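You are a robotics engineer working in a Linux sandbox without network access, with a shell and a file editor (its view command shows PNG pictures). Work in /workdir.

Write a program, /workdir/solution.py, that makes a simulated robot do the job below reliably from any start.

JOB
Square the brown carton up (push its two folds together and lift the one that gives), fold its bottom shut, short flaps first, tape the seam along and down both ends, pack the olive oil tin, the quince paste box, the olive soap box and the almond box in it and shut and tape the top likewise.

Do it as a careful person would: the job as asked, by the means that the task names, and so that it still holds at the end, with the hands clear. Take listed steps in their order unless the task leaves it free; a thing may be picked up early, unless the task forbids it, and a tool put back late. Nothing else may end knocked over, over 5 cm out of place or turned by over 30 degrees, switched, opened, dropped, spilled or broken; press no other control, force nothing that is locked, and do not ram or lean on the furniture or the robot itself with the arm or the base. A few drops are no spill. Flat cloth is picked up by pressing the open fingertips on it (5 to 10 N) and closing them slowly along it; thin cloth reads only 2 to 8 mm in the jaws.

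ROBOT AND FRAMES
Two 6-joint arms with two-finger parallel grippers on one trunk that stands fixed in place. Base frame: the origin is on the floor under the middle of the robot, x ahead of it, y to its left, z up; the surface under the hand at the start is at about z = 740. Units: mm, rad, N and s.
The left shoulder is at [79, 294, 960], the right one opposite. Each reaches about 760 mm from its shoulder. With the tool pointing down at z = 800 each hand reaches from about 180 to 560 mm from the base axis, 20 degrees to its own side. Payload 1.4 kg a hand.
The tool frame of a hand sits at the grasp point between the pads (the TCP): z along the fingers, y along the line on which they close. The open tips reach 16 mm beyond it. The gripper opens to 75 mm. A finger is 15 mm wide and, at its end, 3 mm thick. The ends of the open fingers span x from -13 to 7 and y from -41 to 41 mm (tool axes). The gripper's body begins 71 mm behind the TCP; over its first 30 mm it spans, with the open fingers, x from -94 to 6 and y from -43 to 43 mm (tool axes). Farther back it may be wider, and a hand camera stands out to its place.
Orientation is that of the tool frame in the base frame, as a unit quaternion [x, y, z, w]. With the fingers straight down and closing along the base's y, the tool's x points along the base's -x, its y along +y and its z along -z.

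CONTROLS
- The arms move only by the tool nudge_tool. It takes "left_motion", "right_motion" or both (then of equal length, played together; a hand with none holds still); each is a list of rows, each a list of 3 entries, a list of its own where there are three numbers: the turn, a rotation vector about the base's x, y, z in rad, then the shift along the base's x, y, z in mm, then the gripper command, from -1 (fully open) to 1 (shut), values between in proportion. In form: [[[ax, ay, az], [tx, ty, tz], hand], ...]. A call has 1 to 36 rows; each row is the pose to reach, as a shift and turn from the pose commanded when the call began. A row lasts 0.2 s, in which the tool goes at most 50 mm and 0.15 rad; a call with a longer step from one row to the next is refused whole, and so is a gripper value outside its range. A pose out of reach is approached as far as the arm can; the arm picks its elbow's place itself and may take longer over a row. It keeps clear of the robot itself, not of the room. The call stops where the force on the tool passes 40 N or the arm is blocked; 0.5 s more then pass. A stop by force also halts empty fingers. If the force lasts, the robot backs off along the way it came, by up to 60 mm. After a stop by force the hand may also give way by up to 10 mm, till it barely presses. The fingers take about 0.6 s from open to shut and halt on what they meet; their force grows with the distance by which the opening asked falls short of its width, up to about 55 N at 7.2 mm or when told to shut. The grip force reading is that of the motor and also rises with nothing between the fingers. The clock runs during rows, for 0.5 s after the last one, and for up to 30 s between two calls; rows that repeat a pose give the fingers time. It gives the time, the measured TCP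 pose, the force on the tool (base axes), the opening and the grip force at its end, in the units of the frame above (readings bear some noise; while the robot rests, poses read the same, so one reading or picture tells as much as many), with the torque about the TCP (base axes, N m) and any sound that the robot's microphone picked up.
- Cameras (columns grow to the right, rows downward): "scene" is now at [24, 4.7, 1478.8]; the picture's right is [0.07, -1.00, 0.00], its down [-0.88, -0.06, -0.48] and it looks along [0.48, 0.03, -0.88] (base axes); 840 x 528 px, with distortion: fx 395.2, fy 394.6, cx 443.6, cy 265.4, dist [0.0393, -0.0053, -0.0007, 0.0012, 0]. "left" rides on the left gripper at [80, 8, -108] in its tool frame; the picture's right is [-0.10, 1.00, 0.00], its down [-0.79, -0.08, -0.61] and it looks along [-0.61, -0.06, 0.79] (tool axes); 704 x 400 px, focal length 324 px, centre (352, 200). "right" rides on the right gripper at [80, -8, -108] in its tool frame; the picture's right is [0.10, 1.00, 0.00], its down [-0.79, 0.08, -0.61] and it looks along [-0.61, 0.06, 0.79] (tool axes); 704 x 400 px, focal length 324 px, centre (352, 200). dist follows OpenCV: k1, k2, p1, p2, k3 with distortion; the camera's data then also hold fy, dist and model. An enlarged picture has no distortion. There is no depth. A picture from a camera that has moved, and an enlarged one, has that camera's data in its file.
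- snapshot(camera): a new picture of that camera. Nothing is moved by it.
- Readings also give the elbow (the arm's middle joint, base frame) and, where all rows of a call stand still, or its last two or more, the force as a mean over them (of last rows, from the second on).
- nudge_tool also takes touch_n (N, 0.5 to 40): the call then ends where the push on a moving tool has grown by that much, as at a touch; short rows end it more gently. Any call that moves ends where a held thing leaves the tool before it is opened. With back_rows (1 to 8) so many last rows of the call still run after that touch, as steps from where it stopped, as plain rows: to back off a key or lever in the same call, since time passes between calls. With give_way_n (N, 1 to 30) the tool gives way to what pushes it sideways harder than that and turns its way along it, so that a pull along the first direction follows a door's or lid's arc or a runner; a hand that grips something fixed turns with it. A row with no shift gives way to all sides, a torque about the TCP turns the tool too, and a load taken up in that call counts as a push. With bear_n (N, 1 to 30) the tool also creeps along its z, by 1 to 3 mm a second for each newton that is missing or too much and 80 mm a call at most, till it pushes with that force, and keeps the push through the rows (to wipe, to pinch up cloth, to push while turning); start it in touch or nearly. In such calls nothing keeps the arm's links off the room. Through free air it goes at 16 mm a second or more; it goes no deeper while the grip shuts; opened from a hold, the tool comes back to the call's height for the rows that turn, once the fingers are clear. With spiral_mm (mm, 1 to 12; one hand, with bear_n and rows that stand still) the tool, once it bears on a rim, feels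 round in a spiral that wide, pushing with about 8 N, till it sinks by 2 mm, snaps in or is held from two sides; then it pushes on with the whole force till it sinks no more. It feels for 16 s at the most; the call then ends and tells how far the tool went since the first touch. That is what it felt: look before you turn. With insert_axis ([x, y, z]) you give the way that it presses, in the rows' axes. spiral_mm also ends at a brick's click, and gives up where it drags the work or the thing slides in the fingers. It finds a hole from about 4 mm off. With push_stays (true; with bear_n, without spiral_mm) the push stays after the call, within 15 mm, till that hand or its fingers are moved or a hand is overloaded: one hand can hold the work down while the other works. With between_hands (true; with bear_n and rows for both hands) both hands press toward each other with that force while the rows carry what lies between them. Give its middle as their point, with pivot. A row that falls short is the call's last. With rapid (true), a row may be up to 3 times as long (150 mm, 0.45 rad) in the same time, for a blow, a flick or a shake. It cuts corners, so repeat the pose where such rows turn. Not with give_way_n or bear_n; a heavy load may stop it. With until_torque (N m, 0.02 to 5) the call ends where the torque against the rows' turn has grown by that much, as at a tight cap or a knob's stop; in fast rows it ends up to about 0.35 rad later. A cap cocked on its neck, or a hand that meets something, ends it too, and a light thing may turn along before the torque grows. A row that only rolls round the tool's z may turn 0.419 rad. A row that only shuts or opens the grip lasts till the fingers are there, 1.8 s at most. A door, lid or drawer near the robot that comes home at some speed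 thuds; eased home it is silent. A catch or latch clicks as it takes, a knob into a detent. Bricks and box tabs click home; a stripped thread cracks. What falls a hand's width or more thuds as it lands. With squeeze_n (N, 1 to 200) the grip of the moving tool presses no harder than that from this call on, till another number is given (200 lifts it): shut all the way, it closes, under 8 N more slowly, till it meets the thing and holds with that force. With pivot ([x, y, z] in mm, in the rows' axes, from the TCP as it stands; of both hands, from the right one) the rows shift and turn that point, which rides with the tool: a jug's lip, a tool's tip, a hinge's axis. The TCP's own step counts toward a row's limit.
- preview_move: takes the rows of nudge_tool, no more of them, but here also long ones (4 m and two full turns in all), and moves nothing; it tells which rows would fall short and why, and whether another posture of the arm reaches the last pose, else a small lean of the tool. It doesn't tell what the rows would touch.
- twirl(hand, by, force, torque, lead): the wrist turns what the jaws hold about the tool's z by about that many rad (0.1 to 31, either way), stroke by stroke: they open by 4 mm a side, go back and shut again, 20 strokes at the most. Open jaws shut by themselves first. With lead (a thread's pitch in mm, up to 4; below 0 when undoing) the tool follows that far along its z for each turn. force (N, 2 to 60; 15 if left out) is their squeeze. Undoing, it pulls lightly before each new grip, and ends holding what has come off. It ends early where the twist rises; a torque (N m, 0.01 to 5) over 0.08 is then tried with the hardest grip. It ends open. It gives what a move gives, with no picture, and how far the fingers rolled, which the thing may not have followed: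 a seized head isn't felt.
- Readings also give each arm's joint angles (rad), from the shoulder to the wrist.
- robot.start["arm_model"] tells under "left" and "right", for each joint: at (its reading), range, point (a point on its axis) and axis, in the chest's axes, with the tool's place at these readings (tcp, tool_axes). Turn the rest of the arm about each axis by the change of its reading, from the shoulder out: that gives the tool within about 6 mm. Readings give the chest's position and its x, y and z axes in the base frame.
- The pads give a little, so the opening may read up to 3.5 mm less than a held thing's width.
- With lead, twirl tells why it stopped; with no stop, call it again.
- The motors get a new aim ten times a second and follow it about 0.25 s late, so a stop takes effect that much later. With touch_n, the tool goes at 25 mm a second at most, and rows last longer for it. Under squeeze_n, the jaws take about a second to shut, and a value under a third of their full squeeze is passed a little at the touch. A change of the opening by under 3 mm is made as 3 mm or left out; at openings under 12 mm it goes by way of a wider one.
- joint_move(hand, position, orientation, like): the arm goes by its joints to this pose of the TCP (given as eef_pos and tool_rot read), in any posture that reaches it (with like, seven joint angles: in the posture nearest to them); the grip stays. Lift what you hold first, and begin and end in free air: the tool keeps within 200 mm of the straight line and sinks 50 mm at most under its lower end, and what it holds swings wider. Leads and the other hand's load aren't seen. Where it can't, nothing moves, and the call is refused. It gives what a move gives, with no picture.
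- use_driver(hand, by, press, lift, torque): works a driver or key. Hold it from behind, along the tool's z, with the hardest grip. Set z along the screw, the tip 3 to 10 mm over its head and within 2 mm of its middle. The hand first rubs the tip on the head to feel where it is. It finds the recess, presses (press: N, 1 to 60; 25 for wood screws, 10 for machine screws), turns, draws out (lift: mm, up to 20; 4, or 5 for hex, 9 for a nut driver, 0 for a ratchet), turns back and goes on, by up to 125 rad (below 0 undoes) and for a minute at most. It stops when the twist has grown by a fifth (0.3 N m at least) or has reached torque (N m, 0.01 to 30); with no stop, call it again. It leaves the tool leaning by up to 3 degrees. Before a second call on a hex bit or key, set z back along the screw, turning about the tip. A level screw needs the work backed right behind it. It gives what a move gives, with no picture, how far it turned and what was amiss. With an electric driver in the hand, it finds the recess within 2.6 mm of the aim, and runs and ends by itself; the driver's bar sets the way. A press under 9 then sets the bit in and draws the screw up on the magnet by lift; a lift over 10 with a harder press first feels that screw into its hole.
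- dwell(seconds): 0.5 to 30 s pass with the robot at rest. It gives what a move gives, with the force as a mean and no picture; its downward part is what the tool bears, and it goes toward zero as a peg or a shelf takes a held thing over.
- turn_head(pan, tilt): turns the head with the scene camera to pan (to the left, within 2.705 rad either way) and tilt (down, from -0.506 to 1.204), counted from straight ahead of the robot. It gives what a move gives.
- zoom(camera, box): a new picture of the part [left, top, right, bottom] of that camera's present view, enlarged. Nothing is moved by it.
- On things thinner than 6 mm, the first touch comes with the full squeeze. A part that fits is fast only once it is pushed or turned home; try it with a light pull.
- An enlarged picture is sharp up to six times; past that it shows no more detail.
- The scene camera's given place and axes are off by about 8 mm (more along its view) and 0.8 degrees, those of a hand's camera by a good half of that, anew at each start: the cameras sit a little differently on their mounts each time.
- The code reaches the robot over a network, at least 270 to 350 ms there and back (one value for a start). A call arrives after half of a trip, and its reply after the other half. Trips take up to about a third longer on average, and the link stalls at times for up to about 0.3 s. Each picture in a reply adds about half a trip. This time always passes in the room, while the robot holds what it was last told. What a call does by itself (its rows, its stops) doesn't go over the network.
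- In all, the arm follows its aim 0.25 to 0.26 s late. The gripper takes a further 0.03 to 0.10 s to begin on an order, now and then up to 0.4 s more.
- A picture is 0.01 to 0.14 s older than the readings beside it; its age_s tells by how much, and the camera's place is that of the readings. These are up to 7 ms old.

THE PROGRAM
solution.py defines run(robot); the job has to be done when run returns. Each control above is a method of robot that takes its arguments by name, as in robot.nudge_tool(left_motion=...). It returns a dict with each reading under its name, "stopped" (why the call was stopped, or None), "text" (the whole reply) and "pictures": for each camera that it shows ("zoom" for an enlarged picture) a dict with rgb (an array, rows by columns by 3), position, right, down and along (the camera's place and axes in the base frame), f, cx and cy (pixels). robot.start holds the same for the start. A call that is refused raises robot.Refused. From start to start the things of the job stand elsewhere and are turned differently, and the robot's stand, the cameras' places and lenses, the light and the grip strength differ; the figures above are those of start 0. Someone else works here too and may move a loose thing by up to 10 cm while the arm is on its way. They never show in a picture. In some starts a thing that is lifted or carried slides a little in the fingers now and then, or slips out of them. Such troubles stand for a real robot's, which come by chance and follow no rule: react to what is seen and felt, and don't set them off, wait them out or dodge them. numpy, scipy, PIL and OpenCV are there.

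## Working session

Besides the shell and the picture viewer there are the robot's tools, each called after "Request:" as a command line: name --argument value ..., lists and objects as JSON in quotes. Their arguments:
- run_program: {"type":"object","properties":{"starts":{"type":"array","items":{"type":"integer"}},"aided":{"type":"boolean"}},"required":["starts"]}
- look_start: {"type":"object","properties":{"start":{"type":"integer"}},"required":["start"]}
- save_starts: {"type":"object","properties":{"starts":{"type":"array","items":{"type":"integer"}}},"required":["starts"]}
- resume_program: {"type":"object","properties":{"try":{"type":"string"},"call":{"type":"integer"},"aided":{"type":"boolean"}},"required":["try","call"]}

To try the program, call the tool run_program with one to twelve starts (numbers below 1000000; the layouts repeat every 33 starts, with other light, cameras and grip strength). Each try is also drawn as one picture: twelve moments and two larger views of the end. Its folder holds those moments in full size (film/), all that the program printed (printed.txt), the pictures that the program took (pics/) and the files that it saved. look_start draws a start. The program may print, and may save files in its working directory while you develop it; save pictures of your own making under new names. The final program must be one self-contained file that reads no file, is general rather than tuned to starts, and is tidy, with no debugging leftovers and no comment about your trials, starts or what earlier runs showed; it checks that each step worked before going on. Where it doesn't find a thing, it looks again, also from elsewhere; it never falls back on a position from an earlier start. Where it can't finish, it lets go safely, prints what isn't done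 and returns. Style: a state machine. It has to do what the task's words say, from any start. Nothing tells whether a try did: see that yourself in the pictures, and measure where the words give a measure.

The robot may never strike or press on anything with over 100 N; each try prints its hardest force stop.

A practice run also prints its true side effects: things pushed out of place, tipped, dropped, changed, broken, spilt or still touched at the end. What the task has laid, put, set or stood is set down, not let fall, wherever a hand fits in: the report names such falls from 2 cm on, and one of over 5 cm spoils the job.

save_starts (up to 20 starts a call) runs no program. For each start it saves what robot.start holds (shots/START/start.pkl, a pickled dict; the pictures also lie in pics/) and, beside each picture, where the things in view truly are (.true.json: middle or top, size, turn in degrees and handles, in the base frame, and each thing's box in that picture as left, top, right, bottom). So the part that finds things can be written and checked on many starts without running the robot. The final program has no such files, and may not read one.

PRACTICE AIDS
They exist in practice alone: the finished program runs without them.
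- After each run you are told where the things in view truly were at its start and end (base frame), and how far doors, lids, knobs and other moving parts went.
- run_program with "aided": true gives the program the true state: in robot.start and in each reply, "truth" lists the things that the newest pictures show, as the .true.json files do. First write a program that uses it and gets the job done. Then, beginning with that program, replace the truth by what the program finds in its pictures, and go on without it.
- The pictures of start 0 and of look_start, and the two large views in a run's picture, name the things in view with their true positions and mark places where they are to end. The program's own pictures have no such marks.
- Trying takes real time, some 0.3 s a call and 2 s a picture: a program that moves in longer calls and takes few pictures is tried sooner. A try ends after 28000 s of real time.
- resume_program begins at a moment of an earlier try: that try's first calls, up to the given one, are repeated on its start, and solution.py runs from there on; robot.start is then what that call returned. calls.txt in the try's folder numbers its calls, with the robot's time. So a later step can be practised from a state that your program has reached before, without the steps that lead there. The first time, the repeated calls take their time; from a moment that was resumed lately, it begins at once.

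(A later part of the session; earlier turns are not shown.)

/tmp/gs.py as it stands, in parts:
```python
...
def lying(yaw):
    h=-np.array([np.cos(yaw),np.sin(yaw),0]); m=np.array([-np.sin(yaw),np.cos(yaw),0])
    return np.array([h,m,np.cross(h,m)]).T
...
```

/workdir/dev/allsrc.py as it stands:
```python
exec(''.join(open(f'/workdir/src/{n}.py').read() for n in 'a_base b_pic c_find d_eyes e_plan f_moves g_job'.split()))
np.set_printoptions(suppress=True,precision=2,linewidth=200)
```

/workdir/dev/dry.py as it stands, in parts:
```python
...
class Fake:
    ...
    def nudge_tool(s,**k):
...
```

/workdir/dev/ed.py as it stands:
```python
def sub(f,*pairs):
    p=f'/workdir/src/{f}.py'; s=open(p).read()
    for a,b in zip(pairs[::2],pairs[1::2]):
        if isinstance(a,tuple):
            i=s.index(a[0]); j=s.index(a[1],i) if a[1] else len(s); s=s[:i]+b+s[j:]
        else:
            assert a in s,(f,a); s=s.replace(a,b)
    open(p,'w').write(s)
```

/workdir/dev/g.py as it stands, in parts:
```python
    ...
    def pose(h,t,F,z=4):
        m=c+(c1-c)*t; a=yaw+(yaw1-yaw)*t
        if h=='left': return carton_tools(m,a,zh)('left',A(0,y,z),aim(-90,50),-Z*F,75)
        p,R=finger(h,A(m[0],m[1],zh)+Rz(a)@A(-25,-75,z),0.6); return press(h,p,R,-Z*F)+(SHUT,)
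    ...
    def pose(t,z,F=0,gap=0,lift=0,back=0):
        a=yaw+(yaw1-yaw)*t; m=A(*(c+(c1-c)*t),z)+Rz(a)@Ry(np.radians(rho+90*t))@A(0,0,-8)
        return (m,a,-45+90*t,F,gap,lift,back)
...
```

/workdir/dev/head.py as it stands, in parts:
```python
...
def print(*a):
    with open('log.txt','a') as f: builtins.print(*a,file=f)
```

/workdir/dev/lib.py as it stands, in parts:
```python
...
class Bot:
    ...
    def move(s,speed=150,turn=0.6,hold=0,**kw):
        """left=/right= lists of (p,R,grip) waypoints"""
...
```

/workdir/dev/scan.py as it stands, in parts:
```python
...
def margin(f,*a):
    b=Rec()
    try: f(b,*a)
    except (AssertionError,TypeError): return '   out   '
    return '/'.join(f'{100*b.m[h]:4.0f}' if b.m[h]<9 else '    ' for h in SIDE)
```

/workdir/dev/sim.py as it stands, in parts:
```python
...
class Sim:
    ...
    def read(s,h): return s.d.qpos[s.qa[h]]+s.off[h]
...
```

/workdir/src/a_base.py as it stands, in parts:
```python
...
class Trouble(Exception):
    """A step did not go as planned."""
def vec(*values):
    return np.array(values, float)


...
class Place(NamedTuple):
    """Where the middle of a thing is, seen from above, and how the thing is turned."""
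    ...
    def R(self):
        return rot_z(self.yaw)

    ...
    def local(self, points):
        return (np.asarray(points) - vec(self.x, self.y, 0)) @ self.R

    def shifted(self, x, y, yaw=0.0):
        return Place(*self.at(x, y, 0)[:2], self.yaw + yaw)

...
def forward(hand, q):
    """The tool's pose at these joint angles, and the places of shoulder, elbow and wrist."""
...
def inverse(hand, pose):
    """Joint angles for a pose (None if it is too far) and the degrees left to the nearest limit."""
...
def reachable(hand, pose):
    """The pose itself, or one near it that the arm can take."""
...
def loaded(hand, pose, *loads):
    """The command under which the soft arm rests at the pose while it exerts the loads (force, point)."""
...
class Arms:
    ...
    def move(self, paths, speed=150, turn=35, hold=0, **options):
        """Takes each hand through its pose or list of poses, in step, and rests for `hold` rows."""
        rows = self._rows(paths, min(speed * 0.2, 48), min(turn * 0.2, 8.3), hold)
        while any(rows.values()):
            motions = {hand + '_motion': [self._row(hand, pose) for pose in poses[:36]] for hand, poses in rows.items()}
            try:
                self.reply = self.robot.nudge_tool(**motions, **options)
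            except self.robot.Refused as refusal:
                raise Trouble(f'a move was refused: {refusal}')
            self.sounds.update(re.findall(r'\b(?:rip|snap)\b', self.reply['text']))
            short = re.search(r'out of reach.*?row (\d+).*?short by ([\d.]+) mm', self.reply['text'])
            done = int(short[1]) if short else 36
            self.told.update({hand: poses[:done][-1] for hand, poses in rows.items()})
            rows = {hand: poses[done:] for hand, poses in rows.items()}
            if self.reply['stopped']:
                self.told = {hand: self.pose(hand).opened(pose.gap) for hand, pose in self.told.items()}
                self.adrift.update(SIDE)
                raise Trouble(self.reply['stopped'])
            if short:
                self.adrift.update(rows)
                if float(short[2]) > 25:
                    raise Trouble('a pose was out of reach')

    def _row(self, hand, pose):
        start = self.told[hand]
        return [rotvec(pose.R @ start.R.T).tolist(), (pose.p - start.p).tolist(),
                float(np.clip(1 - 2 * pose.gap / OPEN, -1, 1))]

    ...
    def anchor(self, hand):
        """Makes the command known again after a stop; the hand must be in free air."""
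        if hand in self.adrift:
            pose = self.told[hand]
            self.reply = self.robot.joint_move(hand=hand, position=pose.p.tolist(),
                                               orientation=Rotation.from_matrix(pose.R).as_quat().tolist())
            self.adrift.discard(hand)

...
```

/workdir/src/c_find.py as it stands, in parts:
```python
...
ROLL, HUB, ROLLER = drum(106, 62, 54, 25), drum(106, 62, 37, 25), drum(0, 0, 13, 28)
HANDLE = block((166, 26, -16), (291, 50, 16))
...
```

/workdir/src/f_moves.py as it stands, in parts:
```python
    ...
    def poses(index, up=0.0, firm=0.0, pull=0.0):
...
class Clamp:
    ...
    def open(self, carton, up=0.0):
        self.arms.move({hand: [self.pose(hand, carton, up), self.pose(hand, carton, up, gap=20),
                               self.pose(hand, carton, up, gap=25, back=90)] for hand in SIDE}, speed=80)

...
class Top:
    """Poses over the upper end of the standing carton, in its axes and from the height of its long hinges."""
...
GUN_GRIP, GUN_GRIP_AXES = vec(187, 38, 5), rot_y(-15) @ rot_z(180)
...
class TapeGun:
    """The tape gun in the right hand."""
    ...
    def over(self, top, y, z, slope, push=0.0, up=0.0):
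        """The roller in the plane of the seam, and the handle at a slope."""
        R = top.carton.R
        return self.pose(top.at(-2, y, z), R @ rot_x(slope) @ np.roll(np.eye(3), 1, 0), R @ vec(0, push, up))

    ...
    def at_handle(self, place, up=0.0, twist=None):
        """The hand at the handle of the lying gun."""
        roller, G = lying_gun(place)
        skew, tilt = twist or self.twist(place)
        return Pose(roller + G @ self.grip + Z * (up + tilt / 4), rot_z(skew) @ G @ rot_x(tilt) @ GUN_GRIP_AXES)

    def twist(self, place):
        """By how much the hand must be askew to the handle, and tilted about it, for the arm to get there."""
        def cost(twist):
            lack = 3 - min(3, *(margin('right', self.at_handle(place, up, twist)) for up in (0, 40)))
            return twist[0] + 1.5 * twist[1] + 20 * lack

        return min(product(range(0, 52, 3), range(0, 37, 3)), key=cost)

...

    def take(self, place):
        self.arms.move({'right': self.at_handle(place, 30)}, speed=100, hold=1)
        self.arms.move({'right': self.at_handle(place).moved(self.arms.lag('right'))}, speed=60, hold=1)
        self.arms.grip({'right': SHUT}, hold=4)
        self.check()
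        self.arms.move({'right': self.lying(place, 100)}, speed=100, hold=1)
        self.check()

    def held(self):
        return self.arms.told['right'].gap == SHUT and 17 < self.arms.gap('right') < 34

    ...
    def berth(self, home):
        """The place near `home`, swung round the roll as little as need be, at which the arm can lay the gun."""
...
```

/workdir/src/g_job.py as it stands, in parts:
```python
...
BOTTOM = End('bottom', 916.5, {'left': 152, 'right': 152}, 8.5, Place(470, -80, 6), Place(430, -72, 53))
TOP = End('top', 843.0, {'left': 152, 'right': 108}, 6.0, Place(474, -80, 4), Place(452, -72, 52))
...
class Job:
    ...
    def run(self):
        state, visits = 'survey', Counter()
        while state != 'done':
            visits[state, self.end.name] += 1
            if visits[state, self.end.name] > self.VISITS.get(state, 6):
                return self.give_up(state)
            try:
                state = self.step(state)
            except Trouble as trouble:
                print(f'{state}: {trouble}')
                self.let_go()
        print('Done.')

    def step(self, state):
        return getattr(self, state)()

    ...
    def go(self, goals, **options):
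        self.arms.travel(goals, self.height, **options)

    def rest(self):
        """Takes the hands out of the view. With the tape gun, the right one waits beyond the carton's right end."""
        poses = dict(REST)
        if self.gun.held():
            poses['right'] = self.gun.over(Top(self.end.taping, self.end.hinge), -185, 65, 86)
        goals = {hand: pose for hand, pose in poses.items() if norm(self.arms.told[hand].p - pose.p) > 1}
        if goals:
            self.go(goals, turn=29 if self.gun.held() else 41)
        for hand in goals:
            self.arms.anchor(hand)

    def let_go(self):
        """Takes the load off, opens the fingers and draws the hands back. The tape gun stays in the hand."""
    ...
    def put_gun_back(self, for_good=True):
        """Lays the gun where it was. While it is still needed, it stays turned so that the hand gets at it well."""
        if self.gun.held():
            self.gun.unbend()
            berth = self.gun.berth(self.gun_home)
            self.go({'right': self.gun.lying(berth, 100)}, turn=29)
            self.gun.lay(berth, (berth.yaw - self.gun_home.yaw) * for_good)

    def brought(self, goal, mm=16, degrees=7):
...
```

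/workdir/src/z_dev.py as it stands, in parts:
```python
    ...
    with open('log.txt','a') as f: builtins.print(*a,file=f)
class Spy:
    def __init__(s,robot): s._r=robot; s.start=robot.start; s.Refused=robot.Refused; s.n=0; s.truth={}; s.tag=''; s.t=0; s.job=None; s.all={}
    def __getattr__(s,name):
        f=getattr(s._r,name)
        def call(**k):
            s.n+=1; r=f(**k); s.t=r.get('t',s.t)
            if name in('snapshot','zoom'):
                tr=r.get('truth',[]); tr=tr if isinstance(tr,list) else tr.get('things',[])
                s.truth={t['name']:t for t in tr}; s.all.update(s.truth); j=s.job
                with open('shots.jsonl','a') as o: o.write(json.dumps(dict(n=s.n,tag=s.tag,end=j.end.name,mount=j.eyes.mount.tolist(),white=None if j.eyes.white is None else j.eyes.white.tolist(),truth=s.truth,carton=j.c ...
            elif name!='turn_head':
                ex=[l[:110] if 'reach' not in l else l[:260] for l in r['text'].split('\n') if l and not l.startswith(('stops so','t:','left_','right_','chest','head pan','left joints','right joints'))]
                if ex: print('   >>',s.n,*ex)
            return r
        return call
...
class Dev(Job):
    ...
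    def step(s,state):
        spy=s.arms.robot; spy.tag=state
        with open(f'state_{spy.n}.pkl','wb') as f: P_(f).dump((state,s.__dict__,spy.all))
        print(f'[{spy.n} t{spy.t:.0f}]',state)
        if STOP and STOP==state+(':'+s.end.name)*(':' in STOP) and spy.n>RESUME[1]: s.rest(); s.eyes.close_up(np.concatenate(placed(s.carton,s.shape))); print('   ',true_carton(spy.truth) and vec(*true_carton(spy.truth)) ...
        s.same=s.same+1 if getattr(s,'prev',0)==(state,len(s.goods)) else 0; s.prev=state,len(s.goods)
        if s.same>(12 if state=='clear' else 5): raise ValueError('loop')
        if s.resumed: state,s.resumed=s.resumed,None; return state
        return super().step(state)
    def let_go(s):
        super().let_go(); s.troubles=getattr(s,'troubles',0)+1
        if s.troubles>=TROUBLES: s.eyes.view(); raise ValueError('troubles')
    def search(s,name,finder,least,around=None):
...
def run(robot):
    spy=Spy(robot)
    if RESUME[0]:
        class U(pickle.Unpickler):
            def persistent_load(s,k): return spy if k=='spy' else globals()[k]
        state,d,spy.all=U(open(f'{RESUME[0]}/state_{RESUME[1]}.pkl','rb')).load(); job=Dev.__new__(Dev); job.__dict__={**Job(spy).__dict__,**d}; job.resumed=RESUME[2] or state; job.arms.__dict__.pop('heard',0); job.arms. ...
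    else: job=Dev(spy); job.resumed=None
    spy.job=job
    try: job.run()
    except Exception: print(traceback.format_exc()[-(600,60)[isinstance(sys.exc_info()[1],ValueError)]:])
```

View /workdir/runs/156_start69/film.png

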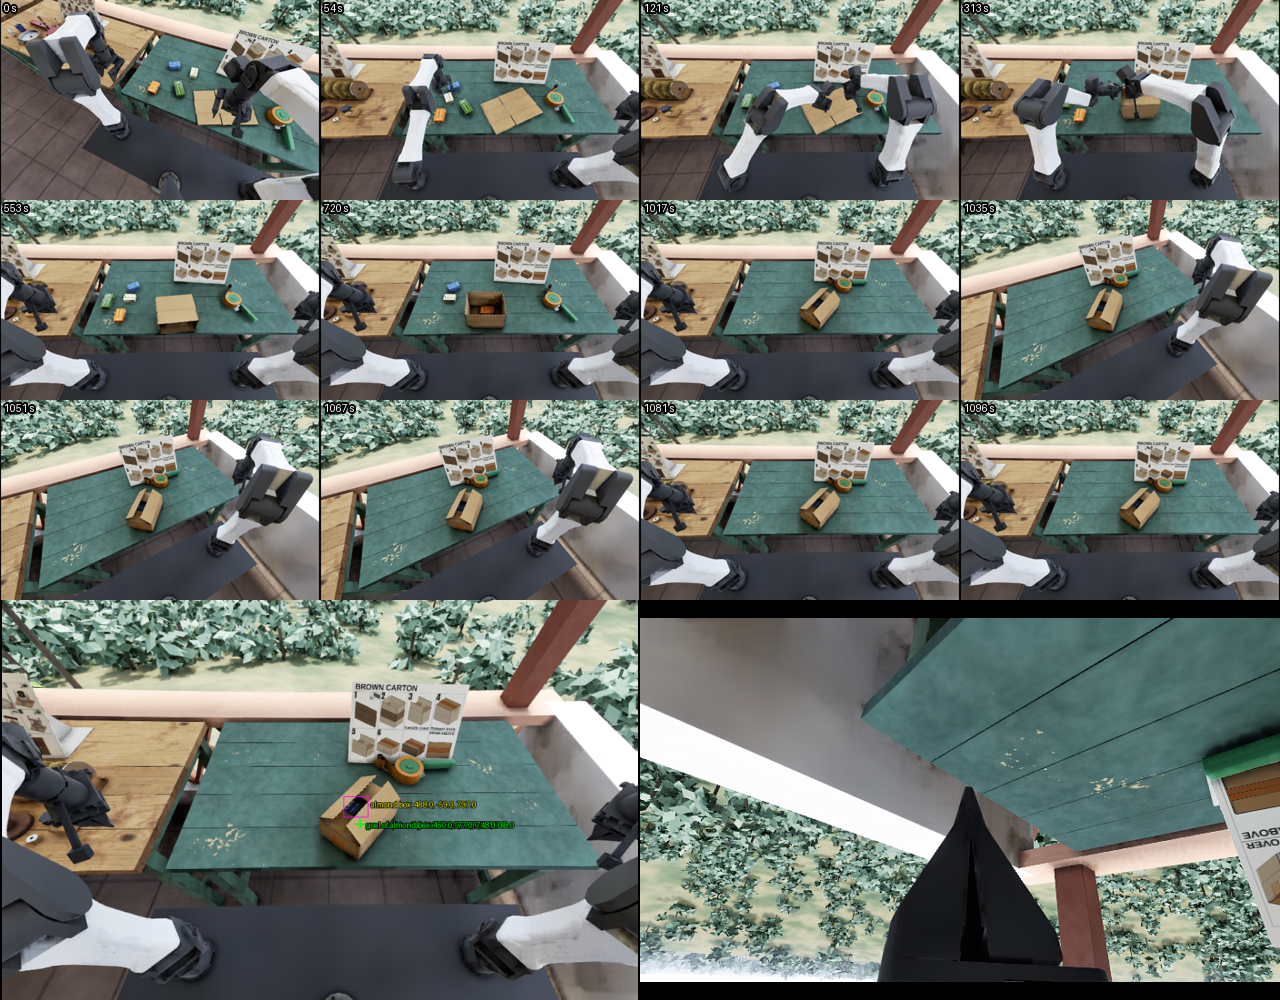

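```bash
cd /workdir; cp -r src src_bak19; cd dev; cat > /tmp/e.py <<'E'
exec(open('ed.py').read())
sub('f_moves',
"""    def take(self, place):
        self.arms.move({'right': self.at_handle(place, 30)}""",
"""    def halfway(self):
        \"\"\"Up to this pose the gun is carried level and low, so that it would not fall far or roll away.\"\"\"
        return self.lying(Place(480, -480, 270).shifted(-187, 38), 70)

    def level(self):
        return self.arms.told['right'].R[2, 2] < -0.7

    def take(self, place):
        self.arms.move({'right': self.at_handle(place, 30)}""",
"self.arms.move({'right': self.lying(place, 100)}, speed=100, hold=1)","self.arms.move({'right': self.lying(place, 70)}, speed=100, hold=1)")
sub('g_job',
"""        if self.gun.held():
            poses['right'] = self.gun.over(""","""        if self.gun.held():
            if self.gun.level():
                self.go({'right': self.gun.halfway()}, turn=29, hold=0)
            poses['right'] = self.gun.over(""",
"""            berth = self.gun.berth(self.gun_home)
            self.go({'right': self.gun.lying(berth, 100)}, turn=29)""",
"""            berth = self.gun.berth(self.gun_home)
            if not self.gun.level():
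                self.go({'right': self.gun.halfway()}, turn=29, hold=0)
            self.go({'right': self.gun.lying(berth, 80)}, turn=29)""",
"""            except Trouble as trouble:
                print(f'{state}: {trouble}')
                self.let_go()
        print('Done.')""","""            except Exception as trouble:  # Whatever went wrong, the hands let go and the state looks anew.
                print(f'{state}: {trouble}')
                self.let_go()
        print('Done.')""")
sub('a_base',
"""            try:
                self.reply = self.robot.nudge_tool(**motions, **options)
            except self.robot.Refused as refusal:
                raise Trouble(f'a move was refused: {refusal}')
""","""            self._call(self.robot.nudge_tool, **motions, **options)
""",
"""    def _row(self, hand, pose):""","""    def _call(self, control, **arguments):
        try:
            self.reply = control(**arguments)
        except self.robot.Refused as refusal:
            raise Trouble(f'a move was refused: {refusal}')

    def _row(self, hand, pose):""",
"""            self.reply = self.robot.joint_move(hand=hand, position=pose.p.tolist(),
                                               orientation=Rotation.from_matrix(pose.R).as_quat().tolist())
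""","""            self._call(self.robot.joint_move, hand=hand, position=pose.p.tolist(),
                       orientation=Rotation.from_matrix(pose.R).as_quat().tolist())
""")
sub('z_dev',"raise ValueError('loop')","raise Halt('loop')","raise ValueError('troubles')","raise Halt('troubles')","class Spy:","class Halt(BaseException): pass\nclass Spy:",
"except Exception: print(traceback.format_exc()[-(600,60)[isinstance(sys.exc_info()[1],ValueError)]:])","except (Exception,Halt): print(traceback.format_exc()[-(600,60)[isinstance(sys.exc_info()[1],Halt)]:])",
"        return super().step(state)\n","        try: return super().step(state)\n        except Exception as e:\n            if not isinstance(e,Trouble): print('Error',traceback.format_exc()[-500:])\n            raise\n")
E
python3 /tmp/e.py; cat > t_p.py <<'E'
exec(open('/workdir/dev/allsrc.py').read())
np.set_printoptions(precision=0)
class A: pass
g=TapeGun(None)
def show(P,n=''):
    G=P.R@GUN_GRIP_AXES.T; r=P.p-G@GUN_GRIP; pts=np.concatenate([r+S@G.T for S in (ROLL,HANDLE,ROLLER)])
    print(n,P.p,inverse('right',P)[0],'roller',r,'tilt',round(np.degrees(np.arccos(-G[2,2]))),'low',round(pts[:,2].min()),'maxy',round(pts[:,1].max()),'x',round(pts[:,0].min()),round(pts[:,0].max()),round(P.R[2,2],2))
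def path(a,b):
    q0,q1=inverse('right',reachable('right',a))[0],inverse('right',reachable('right',b))[0]
    for s in np.linspace(0,1,5): show(forward('right',q0+(q1-q0)*s)[0])
    print()
for c in ((424,-644,-2),(655,-718,19),(488,-510,27),(644,-580,-16)):
    home=Place(c[0],c[1],c[2]+180).shifted(-141,51); path(g.lying(home,70),g.halfway())
path(g.halfway(),g.over(Top(BOTTOM.taping,BOTTOM.hinge),-185,65,86))
path(g.halfway(),g.over(Top(TOP.taping,TOP.hinge),-185,65,86))
E
python3 t_p.py
```

```text
 [ 392. -662.  856.] [-58.  41.  83.  46.  73. 113.] roller [ 582. -665.  877.] tilt 5 low 837 maxy -569 x 286 597 -0.94
 [ 429. -619.  853.] [-51.  46.  74.  55.  73.  99.] roller [ 609. -558.  867.] tilt 3 low 832 maxy -503 x 332 624 -0.95
 [ 456. -571.  851.] [-45.  52.  64.  64.  74.  85.] roller [ 605. -452.  861.] tilt 2 low 830 maxy -439 x 379 619 -0.96
 [ 473. -521.  850.] [-39.  57.  54.  73.  74.  71.] roller [ 573. -359.  860.] tilt 2 low 830 maxy -346 x 425 587 -0.96
 [ 481. -472.  851.] [-32.  62.  45.  82.  75.  57.] roller [ 520. -285.  865.] tilt 3 low 831 maxy -271 x 404 534 -0.95

 [ 619. -742.  897.] [-41.  71.  32.  29.  92. 115.] roller [ 799. -705.  947.] tilt 43 low 838 maxy -638 x 513 820 -0.68
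 [ 602. -673.  858.] [-39.  69.  35.  42.  87. 101.] roller [ 773. -588.  867.] tilt 33 low 793 maxy -549 x 506 792 -0.84
 [ 570. -601.  837.] [-37.  67.  39.  56.  83.  86.] roller [ 707. -469.  825.] tilt 22 low 777 maxy -448 x 496 725 -0.94
 [ 528. -533.  834.] [-35.  64.  42.  69.  79.  71.] roller [ 618. -365.  825.] tilt 10 low 793 maxy -348 x 472 634 -0.98
 [ 481. -472.  851.] [-32.  62.  45.  82.  75.  57.] roller [ 520. -285.  865.] tilt 3 low 831 maxy -271 x 404 534 -0.95

 [ 468. -544.  855.] [-42.  38.  88.  44.  73. 112.] roller [ 650. -492.  875.] tilt 5 low 835 maxy -431 x 368 665 -0.94
 [ 479. -527.  853.] [-39.  44.  78.  54.  73.  98.] roller [ 642. -428.  867.] tilt 3 low 832 maxy -401 x 394 656 -0.95
 [ 485. -509.  851.] [-37.  50.  67.  63.  74.  84.] roller [ 615. -369.  861.] tilt 2 low 830 maxy -356 x 419 629 -0.96
 [ 485. -490.  851.] [-35.  56.  56.  72.  74.  71.] roller [ 573. -321.  861.] tilt 2 low 830 maxy -307 x 430 587 -0.96
 [ 481. -472.  851.] [-32.  62.  45.  82.  75.  57.] roller [ 520. -285.  865.] tilt 3 low 831 maxy -271 x 404 534 -0.95

 [ 616. -586.  873.] [-34.  66.  37.  54.  79. 114.] roller [ 790. -515.  903.] tilt 18 low 836 maxy -464 x 518 809 -0.9
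 [ 586. -554.  857.] [-33.  65.  39.  61.  78. 100.] roller [ 741. -443.  869.] tilt 13 low 819 maxy -421 x 503 758 -0.94
 [ 553. -524.  848.] [-33.  64.  41.  68.  77.  86.] roller [ 676. -378.  851.] tilt 9 low 813 maxy -362 x 490 691 -0.97
 [ 517. -496.  846.] [-33.  63.  43.  75.  76.  71.] roller [ 600. -324.  850.] tilt 4 low 819 maxy -310 x 459 615 -0.97
 [ 481. -472.  851.] [-32.  62.  45.  82.  75.  57.] roller [ 520. -285.  865.] tilt 3 low 831 maxy -271 x 404 534 -0.95

 [ 481. -472.  851.] [-32.  62.  45.  82.  75.  57.] roller [ 520. -285.  865.] tilt 3 low 831 maxy -271 x 404 534 -0.95
 [ 546. -420.  917.] [-25.  53.  47.  68.  65.  37.] roller [ 493. -237.  911.] tilt 28 low 852 maxy -222 x 431 605 -0.89
 [ 592. -354.  999.] [-17.  44.  49.  55.  56.  17.] roller [ 481. -218.  923.] tilt 54 low 886 maxy -199 x 452 667 -0.71
 [ 613. -277. 1096.] [-9. 35. 51. 41. 47. -4.] roller [ 521. -212.  942.] tilt 77 low 923 maxy -186 x 491 667 -0.45
 [ 599. -194. 1206.] [ -1.  26.  53.  28.  38. -24.] roller [ 600. -183. 1016.] tilt 94 low 1001 maxy -153 x 558 688 -0.18

 [ 481. -472.  851.] [-32.  62.  45.  82.  75.  57.] roller [ 520. -285.  865.] tilt 3 low 831 maxy -271 x 404 534 -0.95
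 [ 547. -421.  898.] [-25.  53.  51.  64.  66.  37.] roller [ 495. -238.  891.] tilt 28 low 832 maxy -223 x 432 605 -0.89
 [ 597. -357.  962.] [-17.  44.  58.  46.  57.  17.] roller [ 488. -221.  885.] tilt 54 low 848 maxy -201 x 458 671 -0.71
 [ 626. -281. 1041.] [-9. 35. 64. 28. 48. -3.] roller [ 535. -215.  886.] tilt 77 low 868 maxy -189 x 505 679 -0.45
 [ 622. -197. 1135.] [ -2.  26.  70.  10.  39. -23.] roller [ 624. -186.  944.] tilt 94 low 930 maxy -156 x 581 711 -0.18
```

```bash
cd /workdir/dev; cat > t_p.py <<'E'
exec(open('/workdir/dev/allsrc.py').read())
np.set_printoptions(precision=0)
g=TapeGun(None)
def pts(P):
    G=P.R@GUN_GRIP_AXES.T; r=P.p-G@GUN_GRIP; return np.concatenate([r+S@G.T for S in (ROLL,HANDLE,ROLLER)]),G
def clear(a,end):
    b=g.over(Top(end.taping,end.hinge),-185,65,86)
    q0,q1=inverse('right',reachable('right',a))[0],inverse('right',reachable('right',b))[0]; out=[]
    for s in np.linspace(0,1,9):
        p,G=pts(forward('right',q0+(q1-q0)*s)[0]); l=end.taping.local(p)
        d=np.maximum(np.abs(l[:,:2])-(78,113.5),0); dz=np.maximum(l[:,2]-25-end.hinge-50,0)
        out.append(np.sqrt((d**2).sum(1)+dz**2).min())
    return vec(*out)
print('direct',clear(g.lying(Place(560,-600,190).shifted(-141,51),100),BOTTOM))
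print('direct',clear(g.lying(Place(488,-510,207).shifted(-141,51),100),BOTTOM))
for x,y,yaw in ((480,-480,270),(490,-540,265),(520,-520,260),(530,-500,255),(500,-560,270),(540,-500,250),(520,-500,240),(540,-520,260)):
    a=g.lying(Place(x,y,yaw).shifted(-187,38),70); print(x,y,yaw,inverse('right',a),g.twist(Place(x,y,yaw).shifted(-187,38)),clear(a,BOTTOM),clear(a,TOP))
E
python3 t_p.py
```

```text
direct [326. 258. 197. 140.  70.  25.  17.  41.  79.]
direct [233. 178. 130.  78.  25.   0.   0.  31.  79.]
480 -480 270 (array([-32.,  62.,  45.,  82.,  75.,  57.]), np.float64(6.262591921112261)) (0, 0) [81. 49. 24. 16. 17. 14. 22. 50. 79.] [72. 43. 23.  9.  7. 18. 20. 50. 83.]
490 -540 265 (array([-39.,  68.,  34.,  82.,  71.,  55.]), np.float64(3.8264519766323595)) (0, 6) [147. 104.  70.  48.  37.  33.  39.  59.  79.] [139.  98.  67.  49.  40.  35.  38.  60.  83.]
520 -520 260 (array([-35.,  66.,  36.,  75.,  69.,  64.]), np.float64(6.726589785665574)) (0, 9) [165. 113.  68.  36.  20.  19.  33.  54.  79.] [152. 101.  58.  29.  18.  17.  30.  55.  83.]
530 -500 255 (array([-33.,  69.,  31.,  81.,  71.,  72.]), np.float64(1.429574143258705)) (0, 3) [158. 116.  66.  28.   7.   5.  21.  48.  79.] [152. 102.  56.  22.   2.   0.  19.  48.  83.]
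500 -560 270 (array([-41.,  68.,  33.,  75.,  64.,  48.]), np.float64(3.3174103578911733)) (0, 18) [163. 122.  90.  69.  57.  50.  53.  66.  79.] [157. 117.  89.  70.  59.  51.  52.  67.  83.]
540 -500 250 (array([-32.,  68.,  32.,  78.,  71.,  78.]), np.float64(2.522072708962156)) (0, 3) [164. 134.  80.  35.   9.   4.  18.  46.  79.] [158. 123.  72.  33.   7.   0.  16.  46.  83.]
520 -500 240 (array([-33.,  59.,  50.,  70.,  72.,  87.]), np.float64(17.790173739382226)) (0, 0) [170. 134.  90.  36.   2.   0.   8.  40.  79.] [163. 127.  83.  39.  14.   0.   5.  40.  83.]
540 -520 260 (array([-35.,  68.,  33.,  73.,  68.,  65.]), np.float64(2.7779902021841885)) (0, 12) [175. 122.  76.  42.  24.  22.  34.  55.  79.] [161. 108.  64.  33.  18.  18.  32.  56.  83.]
```

```bash
cd /workdir/dev; cat >> t_p.py <<'E'
print()
res=[]
for x,y,yaw in product(range(420,521,20),range(-620,-499,20),(250,260,270,280)):
    p=Place(x,y,yaw).shifted(-187,38); P=g.at_handle(p,70,(0,0)); m=margin('right',P)
    if m>5:
        a=loaded('right',P,(Z*4.3,P.p)); res.append((min(clear(a,BOTTOM).min(),clear(a,TOP).min()),x,y,yaw,m))
for r in sorted(res)[-10:]: print(vec(*r))
E
python3 t_p.py | tail -10
```

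```text
[  37.  420. -540.  260.   16.]
[  38.  420. -560.  250.   17.]
[  43.  440. -580.  250.    8.]
[  43.  420. -520.  280.    9.]
[  44.  440. -560.  260.    6.]
[  45.  420. -580.  250.   13.]
[  46.  420. -540.  270.   10.]
[  46.  420. -560.  260.   11.]
[  51.  420. -600.  250.    7.]
[  53.  420. -580.  260.    5.]
```

```bash
cd /workdir; sed -i 's/Place(480, -480, 270)/Place(430, -560, 260)/; s/R\[2, 2\] < -0.7/R[2, 2] < -0.5/' src/f_moves.py; TR=99 FIX=0 ./dv; tail -1 solution.py
```

```text
STOP=''; RESUME=('',0,''); FIX=0; TROUBLES=99
```

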